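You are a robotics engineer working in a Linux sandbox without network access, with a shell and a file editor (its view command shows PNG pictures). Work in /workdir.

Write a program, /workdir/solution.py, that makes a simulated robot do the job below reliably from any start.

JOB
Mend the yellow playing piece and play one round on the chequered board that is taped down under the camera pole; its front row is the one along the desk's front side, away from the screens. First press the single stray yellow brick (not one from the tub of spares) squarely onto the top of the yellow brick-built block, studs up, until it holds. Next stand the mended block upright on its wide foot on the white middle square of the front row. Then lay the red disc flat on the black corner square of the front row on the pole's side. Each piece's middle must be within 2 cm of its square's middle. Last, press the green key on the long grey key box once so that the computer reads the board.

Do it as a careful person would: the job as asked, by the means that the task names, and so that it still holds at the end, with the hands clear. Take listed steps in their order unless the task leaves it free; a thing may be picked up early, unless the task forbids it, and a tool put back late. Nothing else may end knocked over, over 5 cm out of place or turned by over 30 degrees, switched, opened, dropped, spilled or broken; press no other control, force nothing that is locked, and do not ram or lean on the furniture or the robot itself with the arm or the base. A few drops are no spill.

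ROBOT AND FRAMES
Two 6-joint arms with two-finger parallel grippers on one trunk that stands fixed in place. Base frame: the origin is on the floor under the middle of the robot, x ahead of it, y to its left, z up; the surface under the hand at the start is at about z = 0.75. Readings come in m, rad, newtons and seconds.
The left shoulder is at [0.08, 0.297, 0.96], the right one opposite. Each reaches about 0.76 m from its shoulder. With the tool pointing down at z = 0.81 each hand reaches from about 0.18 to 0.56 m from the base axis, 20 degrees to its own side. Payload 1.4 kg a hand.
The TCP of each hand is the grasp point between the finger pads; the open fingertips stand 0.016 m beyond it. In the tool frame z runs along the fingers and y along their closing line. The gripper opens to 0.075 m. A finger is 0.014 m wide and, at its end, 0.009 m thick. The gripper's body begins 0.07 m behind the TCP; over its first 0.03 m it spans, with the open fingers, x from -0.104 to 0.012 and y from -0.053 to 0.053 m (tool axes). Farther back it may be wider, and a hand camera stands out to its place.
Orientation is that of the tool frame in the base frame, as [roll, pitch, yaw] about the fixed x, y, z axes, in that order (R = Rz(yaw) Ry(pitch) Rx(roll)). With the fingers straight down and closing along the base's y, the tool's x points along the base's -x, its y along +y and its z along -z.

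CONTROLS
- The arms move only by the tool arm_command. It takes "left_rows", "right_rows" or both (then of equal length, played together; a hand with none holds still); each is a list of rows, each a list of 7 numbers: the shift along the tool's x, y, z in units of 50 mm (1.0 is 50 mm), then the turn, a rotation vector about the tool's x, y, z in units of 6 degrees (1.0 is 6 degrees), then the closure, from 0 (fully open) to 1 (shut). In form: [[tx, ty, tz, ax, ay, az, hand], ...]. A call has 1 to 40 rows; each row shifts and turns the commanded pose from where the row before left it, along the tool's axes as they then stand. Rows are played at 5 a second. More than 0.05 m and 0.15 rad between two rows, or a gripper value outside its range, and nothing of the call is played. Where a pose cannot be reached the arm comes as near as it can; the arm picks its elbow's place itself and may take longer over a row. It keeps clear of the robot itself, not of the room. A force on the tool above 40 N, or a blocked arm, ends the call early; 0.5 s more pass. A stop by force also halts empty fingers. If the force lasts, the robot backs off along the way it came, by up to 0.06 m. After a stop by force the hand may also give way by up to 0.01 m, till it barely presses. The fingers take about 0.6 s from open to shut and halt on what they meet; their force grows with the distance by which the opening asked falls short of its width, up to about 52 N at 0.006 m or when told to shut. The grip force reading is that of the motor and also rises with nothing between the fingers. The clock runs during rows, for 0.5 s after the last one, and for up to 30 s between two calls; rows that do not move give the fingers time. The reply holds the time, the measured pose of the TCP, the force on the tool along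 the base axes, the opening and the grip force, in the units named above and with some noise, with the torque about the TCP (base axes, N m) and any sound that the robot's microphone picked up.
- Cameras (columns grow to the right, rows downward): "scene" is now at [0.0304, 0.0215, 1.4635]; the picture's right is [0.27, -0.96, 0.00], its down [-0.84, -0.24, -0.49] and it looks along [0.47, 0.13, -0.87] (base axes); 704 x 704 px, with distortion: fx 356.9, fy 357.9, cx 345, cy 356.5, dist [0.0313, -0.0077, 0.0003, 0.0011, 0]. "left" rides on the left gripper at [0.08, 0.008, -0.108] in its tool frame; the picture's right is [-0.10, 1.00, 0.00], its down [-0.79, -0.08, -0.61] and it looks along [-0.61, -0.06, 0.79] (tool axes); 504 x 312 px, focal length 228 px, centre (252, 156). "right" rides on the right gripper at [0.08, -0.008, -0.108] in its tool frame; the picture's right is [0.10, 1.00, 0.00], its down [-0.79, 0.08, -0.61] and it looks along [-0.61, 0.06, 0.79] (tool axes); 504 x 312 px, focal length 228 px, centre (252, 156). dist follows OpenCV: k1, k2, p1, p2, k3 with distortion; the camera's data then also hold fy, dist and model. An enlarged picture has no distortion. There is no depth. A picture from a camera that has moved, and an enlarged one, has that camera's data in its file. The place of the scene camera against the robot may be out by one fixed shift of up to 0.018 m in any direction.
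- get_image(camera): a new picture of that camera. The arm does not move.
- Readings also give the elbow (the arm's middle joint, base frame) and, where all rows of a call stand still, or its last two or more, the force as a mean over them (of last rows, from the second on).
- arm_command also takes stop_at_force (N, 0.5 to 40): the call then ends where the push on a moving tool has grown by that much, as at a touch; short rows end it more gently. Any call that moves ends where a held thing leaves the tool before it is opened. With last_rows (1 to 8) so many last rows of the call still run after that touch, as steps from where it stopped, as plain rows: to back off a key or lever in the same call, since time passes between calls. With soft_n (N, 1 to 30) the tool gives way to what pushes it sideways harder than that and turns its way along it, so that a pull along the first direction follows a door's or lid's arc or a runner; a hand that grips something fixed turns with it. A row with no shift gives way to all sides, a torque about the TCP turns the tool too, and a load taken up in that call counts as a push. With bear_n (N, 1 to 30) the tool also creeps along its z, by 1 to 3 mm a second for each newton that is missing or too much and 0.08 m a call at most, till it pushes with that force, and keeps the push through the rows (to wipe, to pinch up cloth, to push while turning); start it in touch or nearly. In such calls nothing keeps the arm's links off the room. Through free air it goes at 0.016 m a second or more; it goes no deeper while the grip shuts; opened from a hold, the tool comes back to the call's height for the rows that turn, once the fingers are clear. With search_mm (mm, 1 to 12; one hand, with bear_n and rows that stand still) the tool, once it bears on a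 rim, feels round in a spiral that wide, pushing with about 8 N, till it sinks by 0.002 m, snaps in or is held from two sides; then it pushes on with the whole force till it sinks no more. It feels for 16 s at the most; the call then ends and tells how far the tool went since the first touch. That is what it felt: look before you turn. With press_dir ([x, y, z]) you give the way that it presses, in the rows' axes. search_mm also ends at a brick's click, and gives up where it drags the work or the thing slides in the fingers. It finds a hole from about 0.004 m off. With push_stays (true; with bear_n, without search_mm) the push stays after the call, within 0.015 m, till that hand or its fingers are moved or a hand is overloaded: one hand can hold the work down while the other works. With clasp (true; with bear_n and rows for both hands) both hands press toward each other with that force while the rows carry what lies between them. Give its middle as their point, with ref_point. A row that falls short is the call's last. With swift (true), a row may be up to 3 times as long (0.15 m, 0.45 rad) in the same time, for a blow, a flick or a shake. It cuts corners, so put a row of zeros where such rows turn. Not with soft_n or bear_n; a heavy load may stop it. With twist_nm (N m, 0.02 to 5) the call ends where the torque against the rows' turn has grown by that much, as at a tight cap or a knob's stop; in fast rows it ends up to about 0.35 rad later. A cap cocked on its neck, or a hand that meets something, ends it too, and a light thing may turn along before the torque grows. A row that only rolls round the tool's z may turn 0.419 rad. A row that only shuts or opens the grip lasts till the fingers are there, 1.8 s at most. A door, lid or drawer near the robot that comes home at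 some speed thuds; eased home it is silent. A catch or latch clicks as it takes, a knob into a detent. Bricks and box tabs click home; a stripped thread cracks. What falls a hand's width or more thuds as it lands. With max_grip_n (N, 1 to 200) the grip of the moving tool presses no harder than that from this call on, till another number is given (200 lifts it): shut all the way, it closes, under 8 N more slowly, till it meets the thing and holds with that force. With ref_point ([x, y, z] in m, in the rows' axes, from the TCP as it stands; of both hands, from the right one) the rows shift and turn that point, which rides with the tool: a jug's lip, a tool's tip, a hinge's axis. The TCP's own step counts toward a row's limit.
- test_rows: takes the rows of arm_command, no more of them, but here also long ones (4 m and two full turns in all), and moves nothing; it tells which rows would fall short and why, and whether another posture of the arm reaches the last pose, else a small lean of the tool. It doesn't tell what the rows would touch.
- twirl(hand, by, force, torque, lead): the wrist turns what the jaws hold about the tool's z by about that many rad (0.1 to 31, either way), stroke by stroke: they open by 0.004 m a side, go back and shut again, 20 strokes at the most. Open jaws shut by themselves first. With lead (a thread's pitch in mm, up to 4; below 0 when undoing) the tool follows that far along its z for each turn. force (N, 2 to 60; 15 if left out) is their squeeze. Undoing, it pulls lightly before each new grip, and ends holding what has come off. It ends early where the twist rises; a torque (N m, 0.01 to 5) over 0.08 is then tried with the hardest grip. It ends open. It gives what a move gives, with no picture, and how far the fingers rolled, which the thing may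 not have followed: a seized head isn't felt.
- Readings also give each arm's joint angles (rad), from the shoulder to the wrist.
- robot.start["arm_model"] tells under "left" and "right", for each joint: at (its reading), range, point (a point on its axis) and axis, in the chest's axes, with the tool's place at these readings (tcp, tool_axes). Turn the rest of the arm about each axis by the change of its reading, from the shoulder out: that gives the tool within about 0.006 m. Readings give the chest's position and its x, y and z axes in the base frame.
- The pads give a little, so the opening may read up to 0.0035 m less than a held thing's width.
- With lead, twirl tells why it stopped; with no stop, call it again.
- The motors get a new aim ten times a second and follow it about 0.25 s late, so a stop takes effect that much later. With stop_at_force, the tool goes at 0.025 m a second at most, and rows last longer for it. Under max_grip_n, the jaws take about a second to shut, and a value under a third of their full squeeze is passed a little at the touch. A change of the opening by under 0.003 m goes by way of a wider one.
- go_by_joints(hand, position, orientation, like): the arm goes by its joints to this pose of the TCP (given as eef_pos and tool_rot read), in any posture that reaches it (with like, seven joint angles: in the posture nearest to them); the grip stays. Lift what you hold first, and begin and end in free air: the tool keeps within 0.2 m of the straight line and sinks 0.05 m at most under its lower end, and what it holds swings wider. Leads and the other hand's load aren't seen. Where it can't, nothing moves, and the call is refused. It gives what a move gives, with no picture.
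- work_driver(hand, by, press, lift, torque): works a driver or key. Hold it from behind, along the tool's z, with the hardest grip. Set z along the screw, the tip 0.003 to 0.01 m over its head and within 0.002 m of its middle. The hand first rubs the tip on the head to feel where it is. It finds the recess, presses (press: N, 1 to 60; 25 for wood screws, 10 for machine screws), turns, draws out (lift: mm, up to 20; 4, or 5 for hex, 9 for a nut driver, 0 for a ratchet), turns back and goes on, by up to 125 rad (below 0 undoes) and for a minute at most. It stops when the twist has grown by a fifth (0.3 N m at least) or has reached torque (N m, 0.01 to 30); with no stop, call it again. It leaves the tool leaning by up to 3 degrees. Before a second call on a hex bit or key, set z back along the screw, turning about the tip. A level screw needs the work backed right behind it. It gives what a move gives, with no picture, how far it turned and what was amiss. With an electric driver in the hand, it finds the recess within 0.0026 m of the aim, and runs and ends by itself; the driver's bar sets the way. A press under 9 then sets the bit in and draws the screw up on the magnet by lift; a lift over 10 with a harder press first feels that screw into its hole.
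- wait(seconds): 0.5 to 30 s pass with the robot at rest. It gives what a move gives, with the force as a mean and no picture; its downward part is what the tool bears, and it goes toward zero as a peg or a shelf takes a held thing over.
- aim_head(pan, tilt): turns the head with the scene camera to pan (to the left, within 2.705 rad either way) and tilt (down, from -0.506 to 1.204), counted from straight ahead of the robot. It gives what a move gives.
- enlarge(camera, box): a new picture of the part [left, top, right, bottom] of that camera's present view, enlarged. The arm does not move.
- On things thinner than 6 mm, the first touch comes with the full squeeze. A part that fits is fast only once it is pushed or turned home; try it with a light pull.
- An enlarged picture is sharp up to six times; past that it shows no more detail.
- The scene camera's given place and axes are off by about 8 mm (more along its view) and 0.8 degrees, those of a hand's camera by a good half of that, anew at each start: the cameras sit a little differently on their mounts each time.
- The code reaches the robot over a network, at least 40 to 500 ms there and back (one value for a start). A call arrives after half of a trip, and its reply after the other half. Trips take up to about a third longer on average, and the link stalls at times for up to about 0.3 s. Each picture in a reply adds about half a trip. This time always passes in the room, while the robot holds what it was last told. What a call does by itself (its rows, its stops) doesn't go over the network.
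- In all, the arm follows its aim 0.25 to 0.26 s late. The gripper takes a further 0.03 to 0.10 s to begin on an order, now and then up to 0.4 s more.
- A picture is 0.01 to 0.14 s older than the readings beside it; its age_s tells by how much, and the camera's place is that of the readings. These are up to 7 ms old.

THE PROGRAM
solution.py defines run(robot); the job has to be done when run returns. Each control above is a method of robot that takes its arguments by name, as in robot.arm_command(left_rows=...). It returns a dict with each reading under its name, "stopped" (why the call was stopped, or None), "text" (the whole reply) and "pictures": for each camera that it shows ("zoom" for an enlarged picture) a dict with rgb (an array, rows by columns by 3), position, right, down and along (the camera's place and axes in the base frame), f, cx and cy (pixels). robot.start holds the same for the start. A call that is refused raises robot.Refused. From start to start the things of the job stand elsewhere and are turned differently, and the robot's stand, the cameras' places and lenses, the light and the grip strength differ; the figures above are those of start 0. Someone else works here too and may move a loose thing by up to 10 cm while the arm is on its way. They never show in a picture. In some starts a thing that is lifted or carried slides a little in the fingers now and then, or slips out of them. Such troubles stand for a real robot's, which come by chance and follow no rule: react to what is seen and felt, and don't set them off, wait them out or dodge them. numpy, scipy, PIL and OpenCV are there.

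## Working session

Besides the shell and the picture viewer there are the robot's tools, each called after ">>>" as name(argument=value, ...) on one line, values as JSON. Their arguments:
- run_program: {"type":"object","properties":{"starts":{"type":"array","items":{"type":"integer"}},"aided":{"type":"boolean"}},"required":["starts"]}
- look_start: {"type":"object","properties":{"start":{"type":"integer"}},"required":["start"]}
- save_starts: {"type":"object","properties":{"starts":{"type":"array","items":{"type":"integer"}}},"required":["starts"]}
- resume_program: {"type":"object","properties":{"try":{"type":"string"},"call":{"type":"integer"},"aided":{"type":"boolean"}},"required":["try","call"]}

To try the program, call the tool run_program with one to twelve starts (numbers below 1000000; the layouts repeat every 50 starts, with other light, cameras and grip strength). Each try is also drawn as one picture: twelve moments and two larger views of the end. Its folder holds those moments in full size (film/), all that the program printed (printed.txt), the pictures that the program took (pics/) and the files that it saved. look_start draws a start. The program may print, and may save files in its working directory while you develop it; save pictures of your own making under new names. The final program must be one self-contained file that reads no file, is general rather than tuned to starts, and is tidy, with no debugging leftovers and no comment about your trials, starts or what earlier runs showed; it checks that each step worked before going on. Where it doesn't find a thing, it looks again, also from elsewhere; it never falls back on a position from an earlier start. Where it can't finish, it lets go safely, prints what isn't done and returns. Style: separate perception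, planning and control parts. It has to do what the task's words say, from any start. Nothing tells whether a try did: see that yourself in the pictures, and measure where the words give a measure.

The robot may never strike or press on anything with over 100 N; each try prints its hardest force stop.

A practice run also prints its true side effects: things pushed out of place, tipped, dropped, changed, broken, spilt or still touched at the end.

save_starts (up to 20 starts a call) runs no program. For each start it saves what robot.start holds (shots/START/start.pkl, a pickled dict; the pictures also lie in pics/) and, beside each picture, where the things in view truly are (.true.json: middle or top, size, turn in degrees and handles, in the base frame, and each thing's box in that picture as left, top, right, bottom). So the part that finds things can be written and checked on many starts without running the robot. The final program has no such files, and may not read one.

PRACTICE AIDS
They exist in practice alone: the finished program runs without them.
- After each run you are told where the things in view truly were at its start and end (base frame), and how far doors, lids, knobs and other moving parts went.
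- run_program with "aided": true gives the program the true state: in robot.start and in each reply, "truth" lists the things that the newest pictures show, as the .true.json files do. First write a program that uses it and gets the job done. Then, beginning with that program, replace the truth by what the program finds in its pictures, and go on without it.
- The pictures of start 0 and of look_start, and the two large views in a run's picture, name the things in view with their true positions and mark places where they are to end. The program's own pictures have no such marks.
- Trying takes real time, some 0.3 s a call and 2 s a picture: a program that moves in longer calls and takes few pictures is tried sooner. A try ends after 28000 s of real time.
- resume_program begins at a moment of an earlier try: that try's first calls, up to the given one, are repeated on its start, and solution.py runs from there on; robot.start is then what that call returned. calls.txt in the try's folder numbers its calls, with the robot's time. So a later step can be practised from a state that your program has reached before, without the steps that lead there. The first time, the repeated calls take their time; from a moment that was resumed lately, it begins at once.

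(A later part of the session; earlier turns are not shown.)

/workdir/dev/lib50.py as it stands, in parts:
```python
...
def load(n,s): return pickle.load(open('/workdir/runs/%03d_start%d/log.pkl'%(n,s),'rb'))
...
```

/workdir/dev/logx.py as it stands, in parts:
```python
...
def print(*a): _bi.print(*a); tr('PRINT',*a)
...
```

```bash
cd /workdir; cat dev/logx.py; python3 - <<'E'
import pickle
L=pickle.load(open('/workdir/runs/063_start24/log.pkl','rb'))
print(L.keys())
for i,l in enumerate(L['log']):
    if l['kind']!='pic':
        t=str(l.get('reply',l)).replace('\n',' ')
        if i>80 and i<125: print(i,{k:(v if not hasattr(v,'shape') else '..') for k,v in l.items() if k in('kind','tag','t','time','text')})
E
```

```text
# appended to the program for development only
import pickle as _pk, time as _tm, sys as _sys, builtins as _bi, traceback as _tb
np.set_printoptions(precision=1,suppress=True,linewidth=200)
LOG=[]; _F=open('trace.txt','w'); _ST={}
def tr(*a): _bi.print(*a,file=_F,flush=True)
def print(*a): _bi.print(*a); tr('PRINT',*a)
def desc(T): return np.r_[T[:3,3]*1e3,np.degrees([-T[1,2],T[0,2],heading(T[:3,0])])]
def mmdeg(d): return np.r_[d[:3]*1e3,np.degrees(d[3:])]
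def _who(k=2,n=3):
    f=_sys._getframe(k); o=[]
    while f and len(o)<n:
        if f.f_code.co_name not in('follow','move','act','look','<lambda>','w','<genexpr>','close_views'): o.append(f.f_code.co_name)
        f=f.f_back
    return '<'.join(o)
_act=Link.act
def act(self,control,**k):
    r=_act(self,control,**k); LOG.append(dict(kind='move',control=control,args=k,r={a:b for a,b in r.items() if a not in('pictures','truth','arm_model')})); _ST['n']=_ST.get('n',0)+1
    a=_sys._getframe(1).f_locals.get('self')
    if isinstance(a,Arm): tr('  m%d %s %s t%.0f'%(_ST['n'],a.side[0],_who(2,2),r['time']),a.pose[:3,3]*1e3,'F%.1f op%.1f'%(a.force,a.opening*1e3),r['stopped'] or '',r.get('heard') or '',' '.join(x[x.find('(row'):] for x in r['text'].split('\n') if 'out of reach' in x))
    elif r.get('heard'): tr('HEARD',r['heard'])
    if r.get('heard') or r['stopped']: _bi.print('t%.0f'%r['time'],_who(2,2),r.get('heard') or '',(r['stopped'] or '')[:80])
    return r
Link.act=act
_pic=Link.picture
def picture(self,*a):
    _ST["n"]=_ST.get("n",0)+1
    r=self.robot.get_image(camera=a[0]) if len(a)<2 or a[1] is None else self.robot.enlarge(camera=a[0],box=[float(e) for e in a[1]])
    if r.get("heard"): tr("HEARD in picture",r["heard"])
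    return r["pictures"][a[0] if len(a)<2 or a[1] is None else "zoom"]
Link.picture=picture
_look=Camera.look
def look(self,*a,**k):
    v=_look(self,*a,**k); d=dict(v.__dict__); d['open']=np.packbits(v.open>0); d['rgb']=cv2.imencode('.png',v.rgb)[1]
    arm=getattr(self,'arm',None)
    LOG.append(dict(kind='pic',i=sum(l['kind']=='pic' for l in LOG),cam=self.name,tag=_who(2,1),view=d,tool=arm and arm.pose,opening=arm and arm.opening,time=self.link.readings['time'],fits=[],calls=[],at=a[:2])); v.log=LOG[-1]; return v
Camera.look=look
def _name(s): return ([k for k,v in globals().items() if v is s]+[k for k,v in globals().items() if isinstance(v,Piece) and v.name==getattr(s,'name',0)])[0]
def _note(view,shape,s,T,what):
    if hasattr(view,'log'):
        view.log['fits'].append((s,T,_name(shape),view.project(apply(T,shape.visible_edges(T,view.origin)[0])))); tr(' p%d %s %s %s %.2f'%(view.log['i'],view.log['tag'],what,_name(shape),s),desc(T))
_fp=fit_piece
def fit_piece(view,piece,*a,**k):
    _ST['in']=[]; T,e=_fp(view,piece,*a,**k); c=_ST.pop('in'); view.log['calls'].append(('fit_piece',_name(piece),a,k))
    if T is None: tr(' p%d %s %s NONE'%(view.log['i'],view.log['tag'],_name(piece)),['%.2f'%x for x,_ in c])
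    else: _note(view,piece,[x for x,t in c if t is T][0],T,'e%.0f o%.2f up%.1f'%(e,OutlineFitter(view,piece.colour,T[:3,3]).score(piece,T),T[2,2]))
    return T,e
_fb=fit_board
def fit_board(view,*a):
    T=_fb(view,*a); view.log['calls'].append(('fit_board','BOARD',a,{}))
    if T is None: tr(' p%d board NONE'%view.log['i'])
    else: _note(view,BOARD,EdgeFitter(view).score(BOARD,T),T,'board')
    return T
_search=EdgeFitter.search
def search(self,shape,*a,**k):
    s,T=_search(self,shape,*a,**k)
    if 'in' in _ST: _ST['in'].append((s,T))
    else: self.view.log['calls'].append(('search',_name(shape),a,k)); _note(self.view,shape,s,T,'edges')
    return s,T
EdgeFitter.search=search
def _wrap(name,show):
    f=globals()[name]
    def w(*a,**k):
        r=f(*a,**k); tr(name,None if r is None else show(r)); return r
    globals()[name]=w
_wrap('gauge_hold',lambda H:desc(FINGERS_DOWN@H)); _wrap('find_pole',lambda p:p*1e3); _wrap('is_taped',str)
_wrap('explain_fits',lambda d:'; '.join('%s %s'%(p.name,desc(T)) for p,T in d.items()))
_wrap('plan_transfer',lambda t:'%s %s m%.2f w%.0f hold %s goal %s'%(t.piece.name,t.side,t.merit,t.grasp.width*1e3,desc(FINGERS_DOWN@t.grasp.hold)[3:],desc(t.goal)))
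_wrap('calibrate_mount',lambda T:T[:3,3]*1e3); _wrap('facing_front',desc)
_run=run
def run(robot):
    t0=_tm.process_time()
    try: _run(robot)
    except Exception: tr(_tb.format_exc()); raise
    finally: tr('cpu %.0f'%(_tm.process_time()-t0)); _pk.dump(dict(log=LOG,start=robot.start),open('log.pkl','wb'))
_wrap('gauge_seat',lambda r:mmdeg(r[1]))
dict_keys(['log', 'start'])
81 {'kind': 'move'}
```

```bash
cd /workdir; python3 dev/w.py 63:24 26,27,28,29 2 1.5 n; cat runs/063_start24/printed.txt | tail -30
```

```text
SCENARIO stop@24
Setback: stop after mending
Not done: stand the block on its square; lay the disc on its square
```

View /workdir/dev/m1.png

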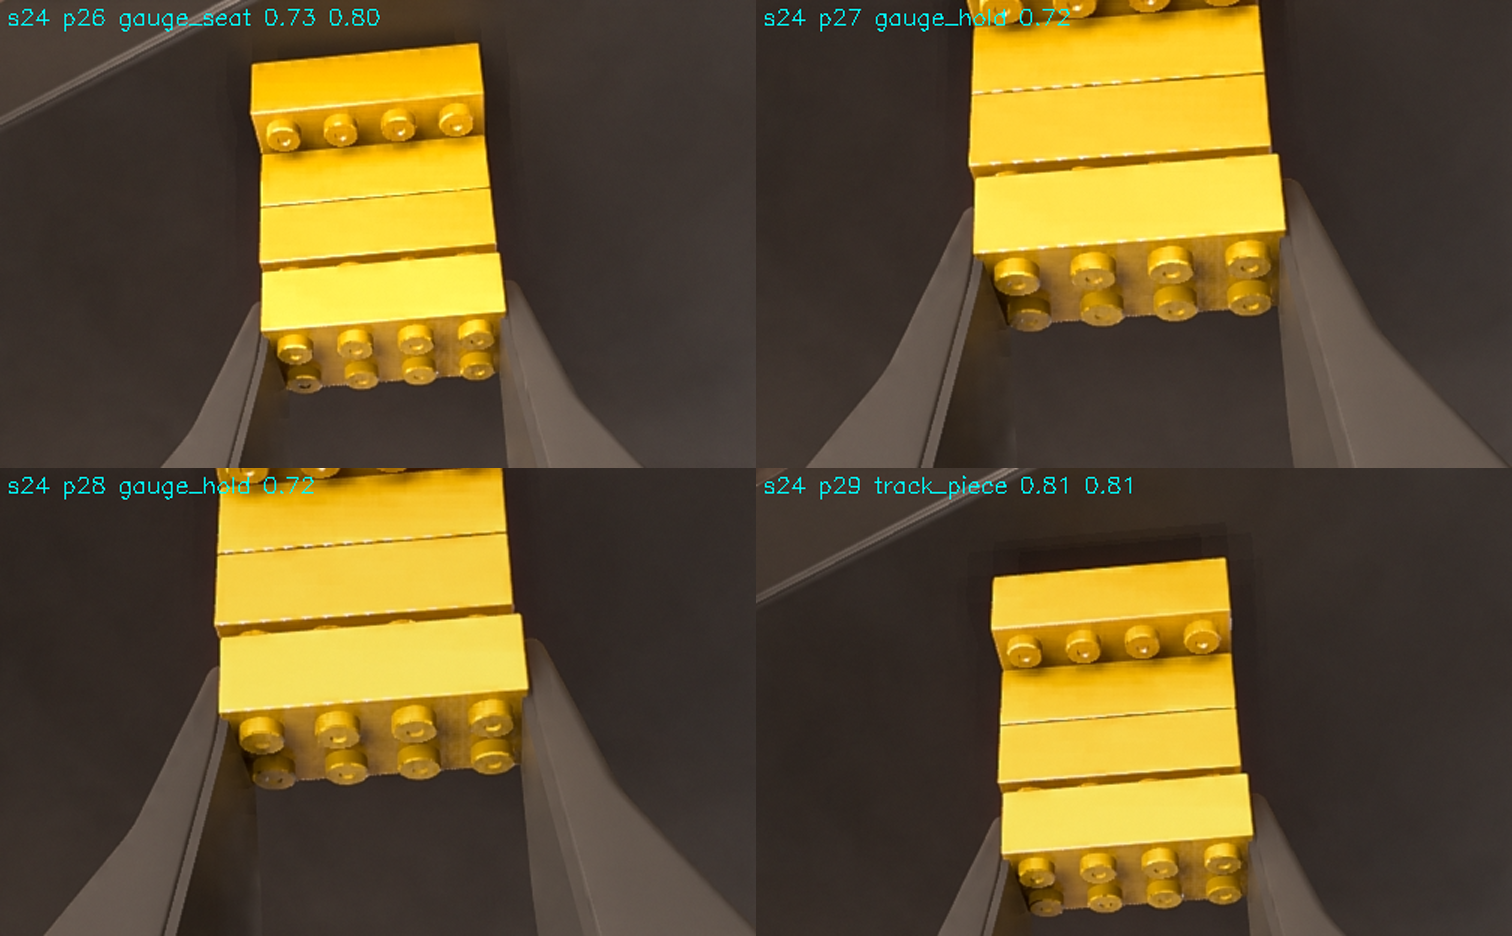

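```bash
cd /workdir; python3 - <<'E'
import pickle
L=pickle.load(open('/workdir/runs/063_start24/log.pkl','rb'))
for i,l in enumerate(L['log']):
    if l['kind']=='move' and 96<l['r']['time']<110:
        print(l['r']['text'][:900].replace('\n',' | ')); print()
E
```

```text
time: 96.6 | left_eef_pos: [0.4488, 0.2348, 0.8] | left_tool_rot: [3.094, 0.455, 1.879] | left_wrist_force: [-0.7, 1.7, 3.9] | left_mean force: [-0.73, 0.59, 3.16] | left_moment: [0.0, 0.08, -0.02] | left_opening: 0.0302 | left_gripper_force: 57.8 | left_joint angles: [0.094, 0.522, 0.0, 1.918, 0.464, 1.175, -1.108] | left_elbow: [0.2109, 0.2887, 1.1886] | right_eef_pos: [0.2611, -0.3792, 0.9682] | right_tool_rot: [3.142, 0.002, 2.761] | right_wrist_force: [2.0, 0.0, -0.3] | right_mean force: [1.04, -0.23, 0.03] | right_moment: [0.0, -0.02, 0.02] | right_opening: 0.0753 | right_gripper_force: 0.0 | right_joint angles: [-0.375, -0.045, 0.0, 1.916, 1.269, 1.571, 0.005] | right_elbow: [0.0667, -0.3003, 1.2256] | left joints allow a turn about the tool's z of: [0.873, -3.316] | chest position: [-0.0002, 0.0, 0.96] | chest axes: [[1.0, 0.0, 0.0], [0.0, 1.0, 0.0], [0.0, 0.0, 1.0]] | head pan, tilt: [0.0, 0.998]

time: 99.3 | left_eef_pos: [0.448, 0.2357, 0.7952] | left_tool_rot: [3.101, 0.45, 1.892] | left_wrist_force: [-0.6, 0.5, 14.4] | left_mean force: [-2.5, 0.24, 15.36] | left_moment: [0.02, 0.14, -0.01] | left_opening: 0.0302 | left_gripper_force: 57.9 | left_joint angles: [0.096, 0.532, 0.0, 1.923, 0.454, 1.18, -1.1] | left_elbow: [0.214, 0.2884, 1.1862] | right_eef_pos: [0.261, -0.3792, 0.9682] | right_tool_rot: [3.142, 0.002, 2.761] | right_wrist_force: [1.3, -1.0, 0.1] | right_mean force: [0.99, -0.35, 0.25] | right_moment: [0.0, -0.01, -0.03] | right_opening: 0.0753 | right_gripper_force: 0.0 |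 right_joint angles: [-0.375, -0.045, 0.0, 1.916, 1.269, 1.571, 0.005] | right_elbow: [0.0667, -0.3003, 1.2256] | left joints allow a turn about the tool's z of: [0.873, -3.316] | chest position: [-0.0004, -0.0001, 0.96] | chest axes: [[1.0, 0.0, 0.0002], [0.0, 1.0, 0.0001], [-0.0002, -0.0001, 1.0]] | head pan, tilt: [0.0, 0.998]

time: 101.4 | left_eef_pos: [0.4495, 0.2341, 0.7984] | left_tool_rot: [3.094, 0.461, 1.885] | left_wrist_force: [0.2, 0.0, 3.7] | left_mean force: [-0.05, 0.29, 3.51] | left_moment: [0.06, 0.09, 0.03] | left_opening: 0.0302 | left_gripper_force: 57.7 | left_joint angles: [0.096, 0.525, 0.0, 1.92, 0.456, 1.171, -1.101] | left_elbow: [0.2123, 0.2854, 1.1873] | right_eef_pos: [0.261, -0.3792, 0.9682] | right_tool_rot: [3.142, 0.002, 2.761] | right_wrist_force: [1.0, 0.6, 0.3] | right_mean force: [0.74, -0.05, 0.14] | right_moment: [-0.01, -0.03, 0.03] | right_opening: 0.0753 | right_gripper_force: 0.2 | right_joint angles: [-0.375, -0.047, 0.0, 1.918, 1.269, 1.571, 0.005] | right_elbow: [0.0667, -0.3003, 1.2256] | left joints allow a turn about the tool's z of: [0.873, -3.316] | chest position: [-0.0003, 0.0, 0.96] | chest axes: [[1.0, 0.0, 0.0001], [0.0, 1.0, 0.0], [-0.0001, 0.0, 1.0]] | head pan, tilt: [0.0, 0.998]

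time: 104.0 | left_eef_pos: [0.4459, 0.2347, 0.8086] | left_tool_rot: [3.114, 0.454, 1.892] | left_wrist_force: [-0.6, -0.6, -1.8] | left_mean force: [0.1, 0.25, -2.72] | left_moment: [-0.01, -0.01, 0.02] | left_opening: 0.0302 | left_gripper_force: 58.0 | left_joint angles: [0.094, 0.504, 0.0, 1.902, 0.513, 1.171, -1.103] | left_elbow: [0.2068, 0.2858, 1.1907] | right_eef_pos: [0.261, -0.3792, 0.9682] | right_tool_rot: [3.142, 0.002, 2.761] | right_wrist_force: [0.3, -0.9, 0.4] | right_mean force: [1.14, -0.03, -0.12] | right_moment: [-0.02, 0.02, -0.03] | right_opening: 0.0753 | right_gripper_force: 0.0 | right_joint angles: [-0.375, -0.047, 0.0, 1.918, 1.269, 1.573, 0.005] | right_elbow: [0.0667, -0.3003, 1.2256] | left joints allow a turn about the tool's z of: [0.873, -3.316] | chest position: [-0.0002, 0.0, 0.96] | chest axes: [[1.0, 0.0, 0.0], [0.0, 1.0, 0.0], [0.0, 0.0, 1.0]] | head pan, tilt: [0.0, 0.998]

time: 107.5 | left_eef_pos: [0.4498, 0.233, 0.8044] | left_tool_rot: [3.087, 0.464, 1.88] | left_wrist_force: [-2.0, 0.1, 1.4] | left_mean force: [-3.14, 0.89, 1.68] | left_moment: [-0.03, 0.03, -0.04] | left_opening: 0.0302 | left_gripper_force: 57.9 | left_joint angles: [0.098, 0.508, 0.0, 1.92, 0.464, 1.171, -1.1] | left_elbow: [0.2054, 0.2852, 1.1914] | right_eef_pos: [0.261, -0.3792, 0.9682] | right_tool_rot: [3.142, 0.002, 2.761] | right_wrist_force: [1.4, -0.4, 0.4] | right_mean force: [1.08, -0.19, 0.14] | right_moment: [0.03, -0.05, -0.03] | right_opening: 0.0753 | right_gripper_force: 0.0 | right_joint angles: [-0.375, -0.047, 0.0, 1.918, 1.269, 1.573, 0.005] | right_elbow: [0.0667, -0.3003, 1.2256] | left joints allow a turn about the tool's z of: [0.873, -3.316] | chest position: [-0.0002, 0.0, 0.96] | chest axes: [[1.0, 0.0, 0.0], [0.0, 1.0, 0.0],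 [0.0, 0.0, 1.0]] | head pan, tilt: [0.0, 0.998]

time: 108.8 | left_eef_pos: [0.4492, 0.2332, 0.8032] | left_tool_rot: [3.091, 0.463, 1.881] | left_wrist_force: [-2.5, 0.2, 0.9] | left_mean force: [-1.78, 0.72, 1.01] | left_moment: [-0.04, -0.01, -0.02] | left_opening: 0.0302 | left_gripper_force: 57.7 | left_joint angles: [0.098, 0.511, 0.0, 1.92, 0.464, 1.171, -1.1] | left_elbow: [0.2098, 0.285, 1.1902] | right_eef_pos: [0.261, -0.3792, 0.9682] | right_tool_rot: [-3.14, 0.002, 2.761] | right_wrist_force: [1.3, 0.9, 0.2] | right_mean force: [1.13, -0.26, -0.27] | right_moment: [0.0, 0.0, -0.08] | right_opening: 0.0753 | right_gripper_force: 0.2 | right_joint angles: [-0.375, -0.047, 0.0, 1.918, 1.269, 1.573, 0.005] | right_elbow: [0.0667, -0.3003, 1.2256] | left joints allow a turn about the tool's z of: [0.873, -3.316] | chest position: [-0.0002, 0.0, 0.96] | chest axes: [[1.0, 0.0, 0.0], [0.0, 1.0, 0.0], [0.0, 0.0, 1.0]] | head pan, tilt: [0.0, 0.998]
```

```bash
cd /workdir; cat dev/lib50.py; grep -n "def gauge_seat" -A28 src/d_find.py; grep -n "def gauge_hold" -A22 src/d_find.py; grep -n "def track_piece" -A22 src/d_find.py; cat dev/t70.py
```

```text
import sys,pickle,glob,re,numpy as np
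exec(''.join(open(f).read() for f in sorted(glob.glob('/workdir/src/*.py'))))
np.set_printoptions(precision=2,suppress=True,linewidth=200)
def load(n,s): return pickle.load(open('/workdir/runs/%03d_start%d/log.pkl'%(n,s),'rb'))
def pics(D): return [l for l in D['log'] if l['kind']=='pic']
def mkview(l):
    v=View.__new__(View); v.__dict__.update(l['view']); v.rgb=cv2.imdecode(l['view']['rgb'],1)
    v.open=np.unpackbits(l['view']['open'])[:v.rgb.shape[0]*v.rgb.shape[1]].reshape(v.rgb.shape[:2]).astype(np.float32); return v
def desc(T): return np.r_[T[:3,3]*1e3,np.degrees([-T[1,2],T[0,2],heading(T[:3,0])])]
def draw(v,shape,T,k=3,col=(255,0,0),box=None):
    im=cv2.resize(v.rgb,None,fx=k,fy=k,interpolation=cv2.INTER_CUBIC)
    if T is not None:
      for u in v.project(apply(T,shape.visible_edges(T,v.origin)[0])): cv2.circle(im,tuple(np.round(((u+.5)*k-.5)*16).astype(int)),18,col,-1,cv2.LINE_AA,4)
    return im if box is None else im[box[1]*k:box[3]*k,box[0]*k:box[2]*k]
def save(ims,cols,f='/workdir/dev/m1.png'):
    h=max(i.shape[0] for i in ims); w=max(i.shape[1] for i in ims); R=-(-len(ims)//cols); W=np.zeros((R*h,cols*w,3),np.uint8)
    for i,im in enumerate(ims): W[i//cols*h:i//cols*h+im.shape[0],i%cols*w:i%cols*w+im.shape[1]]=im
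    cv2.imwrite(f,W[...,::-1])
261:def gauge_seat(camera, brick, block, seat):
262-    """The block's pose and how far off its seat the brick is that rests on it, or None.
263-
264-    Depth is the least sure part of a fit, so it is taken from the fact that the two touch.
265-    """
266-    view = camera.look(apply(block, MENDED.middle), MENDED.span + 8 * MM)
267-    score, brick = EdgeFitter(view).search(BRICK, [brick], 2 * MM)
268-    block, _ = fit_piece(view.without(BRICK.placed(brick)), BLOCK, [block], 8 * MM, tilt=3 * DEG, depth=4 * MM)
269-    if block is None or score < HELD_MERIT:
270-        return None
271-    placed, eye = inverse(block @ seat) @ brick, apply(inverse(block @ seat), view.origin)
272-    depth_error = eye * (placed[2, 3] - LOOSE_GAP) / eye[2]
273-    return block @ seat @ shift(depth_error) @ inverse(seat), difference(shift(-depth_error) @ placed, np.eye(4))
274-
275-
276-def sight_keys(camera, expected):
277-    """The pose of the row of keys as a hand camera sees it near a rough pose, or None."""
278-    cap = apply(expected, Z * KEY_HEIGHT)
279-    for spot in spots_near(camera.look(), "green", cap):
280-        view = camera.look(spot + expected[:3, 0] * KEY_PITCH / 2, 0.12)
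281-        guesses = poses_around(KEYS, shift(spot - cap) @ expected, view.origin, 4 * DEG, 6 * DEG, 24 * MM)
282-        merit, keys = EdgeFitter(view).search(KEYS, guesses, 5 * MM)
283-        if merit > KEY_MERIT:
284-            return keys
285-    return None
239:def gauge_hold(camera, tool, piece, grasp):
240-    """How a piece sits in the fingers, as its pose in the tool frame, or None if it is not seen there."""
241-    is_askew = lambda hold: piece is not DISC and abs(hold[1, :3] @ grasp.axis) < np.cos(7 * DEG)
242-    holds = [squared(piece, grasp.hold, grasp.axis)] + [grasp.hold] * int(is_askew(grasp.hold))
243-    near, far = ([tool @ turned_about(hold, Y * angle, Z * 10 * MM) for hold in holds for angle in angles]
244-                 for angles in (steps_within(6 * DEG, 3 * DEG), steps_within(48 * DEG, 6 * DEG)))
245-    view = camera.look(apply(tool @ grasp.hold, piece.middle), piece.span + 14 * MM)
246-    edges = EdgeFitter(view)
247-    fits = [edges.search(piece, near, 3 * MM)]
248-    if not shows_tilt(piece, tool @ grasp.hold, view.origin):
249-        score, pose = EdgeFitter(view, may_tilt=False).search(piece, [tool @ holds[0]], 3 * MM)
250-        fits.append((score + 0.08, pose))
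251-    if max(score for score, _ in fits) < 0.7:
252-        slid, _ = fit_piece(view, piece, far, 14 * MM, tilt=3 * DEG, depth=4 * MM)
253-        fits += [] if slid is None else [(edges.score(piece, slid) - 0.04, slid)]
254-    for score, pose in sorted(fits, key=lambda fit: -fit[0]):
255-        hold = inverse(tool) @ pose
256-        if score > HELD_MERIT and abs(apply(hold, piece.middle)[1]) < 4 * MM:
257-            return hold if is_askew(hold) and is_askew(grasp.hold) else squared(piece, hold, grasp.axis)
258-    return None
259-
260-
261-def gauge_seat(camera, brick, block, seat):
223:def track_piece(camera, piece, guesses, hidden=()):
224-    """A piece's pose as a hand camera sees it close to one of the guesses or else farther off, or None."""
225-    middles = apply(np.array(guesses), [piece.middle])[:, 0]
226-    view = camera.look(middles.mean(0), piece.span + 8 * MM + np.ptp(middles[:, 2]) / 2, hidden)
227-    tilt = 3 * DEG if shows_tilt(piece, guesses[0], view.origin) else 0
228-    fits = [fit_piece(view, piece, [guess], 8 * MM, tilt, depth=4 * MM) for guess in guesses]
229-    pose, _ = max(fits, key=lambda fit: fit[1])
230-    return sight_piece(camera, piece, guesses[0], hidden) if pose is None else pose
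231-
232-
233-def squared(piece, hold, axis):
234-    """A hold as it is when the pads lie flat on the piece."""
235-    line = hold[:3, :3] @ axis
236-    return turned_about(hold, np.cross(line, Y * np.sign(line[1])), apply(hold, piece.middle))
237-
238-
239-def gauge_hold(camera, tool, piece, grasp):
240-    """How a piece sits in the fingers, as its pose in the tool frame, or None if it is not seen there."""
241-    is_askew = lambda hold: piece is not DISC and abs(hold[1, :3] @ grasp.axis) < np.cos(7 * DEG)
242-    holds = [squared(piece, grasp.hold, grasp.axis)] + [grasp.hold] * int(is_askew(grasp.hold))
243-    near, far = ([tool @ turned_about(hold, Y * angle, Z * 10 * MM) for hold in holds for angle in angles]
244-                 for angles in (steps_within(6 * DEG, 3 * DEG), steps_within(48 * DEG, 6 * DEG)))
245-    view = camera.look(apply(tool @ grasp.hold, piece.middle), piece.span + 14 * MM)
import sys; sys.path.insert(0,'/workdir/dev')
from lib50 import *
import os
rows=[]
for d in sorted(glob.glob('/workdir/runs/0[56]*_start*')):
    n=int(d.split('/')[-1][:3]); s=int(d.split('start')[1])
    if n<50 or not os.path.exists(d+'/log.pkl'): continue
    try: D=pickle.load(open(d+'/log.pkl','rb'))
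    except Exception: continue
    M=[l for l in D['log'] if l['kind']=='move']
    T=open(d+'/trace.txt').read().split('\n')
    # press moves from trace
    idx=[i for i,t in enumerate(T) if 'press<press_home' in t]
    if not idx: continue
    groups=[]; 
    for i in idx:
        if groups and i==groups[-1][-1]+1: groups[-1].append(i)
        else: groups.append([i])
    out=[]
    for g in groups:
        side={'l':'left','r':'right'}[T[g[0]].split()[1]]
        def get(i):
            t=float(re.search(r' t(\d+) ',T[i]).group(1)); F=float(re.search(r'F(-?[\d.]+)',T[i]).group(1))
            c=[m for m in M if abs(m['r']['time']-t)<0.51 and side+'_eef_pos' in m['r']]
            return c[0]['r'],F
        j=max(i for i in range(g[0]) if 'sink<seat_brick' in T[i]); k=max(i for i in range(j) if 'descend<run_in' in T[i])
        r0,F0=get(j); rf,Ff=get(k); r1,F1=get(g[-2] if len(g)>1 else g[0])
        P=lambda r: frame(Rotation.from_euler('xyz',r[side+'_tool_rot']).as_matrix(),r[side+'_eef_pos'])
        dd=difference(P(r1),P(r0)); R=P(r0)
        fwd=unit(-R[:3,0]*[1,1,0]); lat=np.cross(Z,fwd)
        seat=[t for t in T[j:g[0]] if t.startswith('gauge_seat')][-1]
        off=np.array(list(map(float,re.findall(r'-?\d+\.?\d*',seat))))
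        blk=[t for t in T[j:g[0]] if 'BLOCK' in t][-1]; tilt=np.array(list(map(float,re.findall(r'-?\d+\.?\d*',blk[blk.index('['):]))))[3:5]
        snap=any('snap' in T[i] for i in g); pop=any('pop' in T[i] for i in g)
        f=np.array(r1.get(side+'_mean force',r1[side+'_wrist_force']))-np.array(rf.get(side+'_mean force',rf[side+'_wrist_force']))
        m=np.array(r1[side+'_moment'])-np.array(rf[side+'_moment'])
        rows.append(dict(n=n,s=s,snap=snap,pop=pop,push=F1-Ff,w=r0[side+'_opening']*1e3,lean=np.degrees(np.arccos(-R[2,2])),pos=R[:3,3],d=np.r_[dd[:3]@fwd,dd[:3]@lat,dd[2]]*1e3,rot=np.degrees([dd[3:]@fwd,dd[3:]@lat,dd[5]]),off=off,tilt=tilt,f=np.r_[f@fwd,f@lat],m=np.r_[m@fwd,m@lat],k=len(out),q=r0[side+'_joint angles'],side=side))
        out.append(1)
pickle.dump(rows,open('/workdir/dev/presses.pkl','wb'))
print(len(rows),'presses',len({(r['n'],r['s']) for r in rows}),'runs')
first=[r for r in rows if r['k']==0]
print('first ok',sum(r['snap'] for r in first),len(first))
for r in rows:
    if not r['snap'] or r['k']>0:
        print(r['n'],r['s'],r['k'],'SNAP' if r['snap'] else '----','P%.1f w%.0f l%.0f'%(r['push'],r['w'],r['lean']),'d',r['d'].round(1),'rot',r['rot'].round(1),'f',r['f'].round(1),'m',r['m'].round(2),'off',r['off'][[0,1,3,4,5]])
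ok=[r for r in first if r['snap']]
for key in ('push','d','rot','f','m'):
    a=np.array([r[key] for r in ok]); print(key,a.mean(0).round(2),a.std(0).round(2),a.min(0).round(2),a.max(0).round(2))
```

```bash
cd /workdir; for s in 6 17; do echo == $s; grep -n "gauge_seat \[\|press<\|holds\|PRINT\|gauge_hold \[\|track_piece\|plan_transfer" runs/063_start$s/trace.txt | cut -c1-170; done
```

```text
== 6
1:PRINT SCENARIO stop@6
17:plan_transfer brick left m1.07 w16 hold [  0.   24.2 180. ] goal [372.6  78.7 778.8  -0.    0.   55.1]
24: p11 track_piece e117 o0.92 up1.0 BRICK 0.75 [367.8 130.4 750.1   0.2   2.6  90.8]
26: p12 track_piece e108 o0.94 up1.0 BRICK 0.72 [368.2 130.5 750.2   0.2   3.   90.8]
31:gauge_hold [  -5.7   -0.2  -21.9    0.    24.1 -180. ]
34:gauge_hold [  -5.7   -0.3  -22.     0.    24.3 -180. ]
39:gauge_hold [ -7.2  -0.1 -19.8   0.   24.8 180. ]
40: p18 track_piece e248 o0.93 up1.0 BLOCK 0.73 [361.   83.2 751.1   0.4   2.2  56.1]
44: p19 track_piece e246 o0.93 up1.0 BLOCK 0.74 [360.9  82.8 750.9   0.5   2.5  56. ]
48:gauge_seat [-1.  -0.6  1.2 -0.6 -0.2  0.1]
51:gauge_hold [ -7.2  -0.1 -19.8   0.   24.7 180. ]
52: p22 track_piece e190 o0.93 up1.0 BLOCK 0.71 [360.8  83.5 751.2   0.3   2.3  56.3]
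54: p23 track_piece e210 o0.93 up1.0 BLOCK 0.74 [360.9  82.9 751.    0.5   2.2  56.1]
58:gauge_seat [-2.4  1.   1.2 -0.9  0.5  0.9]
61:gauge_hold [  -6.1   -0.2  -21.5    0.    24.4 -180. ]
62: p26 track_piece e192 o0.93 up1.0 BLOCK 0.71 [360.8  83.2 751.1   0.1   2.   56.2]
64: p27 track_piece e237 o0.93 up1.0 BLOCK 0.73 [360.9  82.6 751.1   0.4   2.4  56.2]
68:gauge_seat [-0.  -0.3  1.2 -2.5  0.5  0.4]
69:  m62 l press<press_home t85 [365.1  85.4 799.4] F15.1 op13.9  snap 
70:  m63 l press<press_home t87 [365.2  84.7 800.9] F3.5 op13.9   
72:gauge_hold [ -8.3   0.  -18.2   0.   25.2 180. ]
73:  m65 l rise<holds t89 [363.5  86.3 812.3] F-2.7 op13.9   
75:gauge_hold [ -8.5   0.1 -18.    0.   25.4 180. ]
76: p31 track_piece e262 o0.93 up1.0 BLOCK 0.75 [358.7  83.6 761.8   0.2   3.5  56.2]
77: p31 track_piece e244 o0.93 up1.0 BLOCK 0.75 [358.7  83.6 761.8   0.2   3.5  56.2]
79: p32 track_piece e245 o0.92 up1.0 BLOCK 0.76 [356.2  79.1 763.4  -0.7   3.7  55.5]
81: p33 track_piece e244 o0.93 up1.0 BLOCK 0.74 [353.2  74.7 764.4  -2.    4.8  55.3]
83: p34 track_piece e246 o0.93 up1.0 BLOCK 0.76 [350.7  70.1 765.9  -2.5   5.1  54.8]
87: p35 track_piece e232 o0.93 up1.0 BLOCK 0.74 [347.6  64.8 767.6  -4.1   6.3  54.5]
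89: p36 track_piece e234 o0.93 up1.0 BLOCK 0.74 [343.4  60.9 768.3  -4.5   7.   54. ]
92: p37 track_piece e239 o0.93 up1.0 BLOCK 0.75 [340.5  55.9 770.8  -5.4   7.1  53.3]
94: p38 track_piece e257 o0.92 up1.0 BLOCK 0.77 [336.7  50.9 771.8  -6.8   8.3  53. ]
97: p39 track_piece e246 o0.92 up1.0 BLOCK 0.76 [333.1  45.6 774.1  -8.4   9.8  52.4]
101: p40 track_piece e250 o0.92 up1.0 BLOCK 0.76 [328.9  41.4 775.3  -8.7  10.3  52. ]
103: p41 track_piece e241 o0.92 up1.0 BLOCK 0.75 [325.3  36.9 776.5  -9.4  11.   51.9]
105: p42 track_piece e236 o0.92 up1.0 BLOCK 0.76 [321.7  32.9 778.2 -10.8  12.5  51.6]
107: p43 track_piece e236 o0.91 up0.9 BLOCK 0.75 [317.2  28.8 779.4 -11.8  14.2  51.2]
108:PRINT Setback: the brick does not sit on the studs
136:plan_transfer brick left m1.14 w32 hold [ 0.  0. 90.] goal [440.1 211.4 750.   -0.    0.  152. ]
142: p50 track_piece e207 o0.93 up1.0 MENDED 0.74 [366.3 125.6 751.2   0.3   1.3  93.4]
144: p51 track_piece e208 o0.93 up1.0 MENDED 0.74 [366.8 125.4 750.9   0.3   1.2  93.2]
148:gauge_hold [ -1.4  -0.3 -19.6   0.    2.   90. ]
149:  m137 l rise<holds t197 [367.4 126.9 813.1] F-2.3 op30.4   
151:gauge_hold [ -1.   -0.3 -20.1  -0.    1.5  90. ]
152: p54 track_piece e227 o0.93 up1.0 BLOCK 0.79 [365.1 127.  764.4   0.4   0.5  93. ]
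153: p54 track_piece e209 o0.93 up1.0 BLOCK 0.79 [364.8 127.4 765.1   1.1   1.6  94.6]
176:PRINT Setback: stop after mending
183:PRINT Not done: stand the block on its square; lay the disc on its square
== 17
1:PRINT SCENARIO heap8,0,2,3+stop@17
21:plan_transfer brick left m1.15 w16 hold [  0.   -9.9 180. ] goal [242.1 121.6 778.8   0.    0.  166.3]
28: p13 track_piece e104 o0.90 up1.0 BRICK 0.75 [320.6 176.5 752.    0.9  -1.5  88.2]
30: p14 track_piece e99 o0.93 up1.0 BRICK 0.73 [320.6 175.5 750.8  -0.3  -1.5  88.4]
35:gauge_hold [   5.3   -0.3  -21.2   -0.   -10.2 -180. ]
39:gauge_hold [   5.    -0.4  -21.1   -0.    -9.9 -180. ]
45:gauge_hold [   5.7   -0.5  -21.8   -0.   -10.7 -180. ]
46: p20 track_piece e168 o0.90 up1.0 BLOCK 0.67 [233.9 122.7 751.3  -1.2  -0.4 164.1]
47:PRINT INJECT heap8,0,2,3
52:PRINT Setback: injected
70:plan_transfer brick left m1.04 w16 hold [  -0.  -10. -180.] goal [ 331.   109.3  750.     0.    -0.  -130.8]
76: p31 track_piece e108 o0.85 up1.0 MENDED 0.58 [234.8 122.5 751.2  -2.6  -1.6 164.6]
78: p32 track_piece e94 o0.84 up1.0 MENDED 0.57 [235.4 122.5 751.5  -3.2  -2.2 165.8]
84:PRINT Setback: the brick is askew in the fingers
143:plan_transfer brick left m1.15 w16 hold [ 0.  -9.9 -0. ] goal [238.7 122.4 778.8   0.    0.  -13.6]
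149: p41 track_piece e104 o0.93 up1.0 BRICK 0.74 [323.8 105.2 749.6  -0.2  -1.6  50. ]
151: p42 track_piece e104 o0.93 up1.0 BRICK 0.73 [323.8 105.2 749.   -0.3  -1.8  50. ]
157:gauge_hold [  2.2  -0.2 -21.    0.  -10.6  -0. ]
161:gauge_hold [  2.5  -0.8 -21.4   0.  -11.1  -0. ]
167:gauge_hold [  2.7  -0.2 -21.5   0.  -11.1  -0. ]
168: p48 track_piece e181 o0.89 up1.0 BLOCK 0.71 [233.9 123.2 751.4  -0.9  -0.1 164.3]
170: p49 track_piece e192 o0.89 up1.0 BLOCK 0.71 [233.8 123.  751.   -1.3  -0.1 164.2]
174:gauge_seat [ 0.3  0.3  1.3  5.6  0.4 -0. ]
175:  m154 l press<press_home t280 [237.  122.3 797.8] F14.2 op14.3  snap, pop 
176:  m155 l press<press_home t281 [235.4 122.7 799.5] F3.2 op14.3   
179:gauge_hold [  3.3  -0.5 -22.2   0.  -12.   -0. ]
180:  m157 l rise<holds t285 [232.5 125.  812. ] F-2.4 op14.3   
183:gauge_hold [  3.3  -0.7 -22.2   0.  -11.9  -0. ]
184: p53 track_piece e71 o0.78 up1.0 BLOCK 0.61 [231.2 126.2 754.9   2.3   1.1 164.3]
185: p53 track_piece e157 o0.89 up1.0 BLOCK 0.67 [229.5 126.1 762.9   0.1   1.  163.9]
204:PRINT Setback: stop after mending
211:PRINT Not done: stand the block on its square; lay the disc on its square
```

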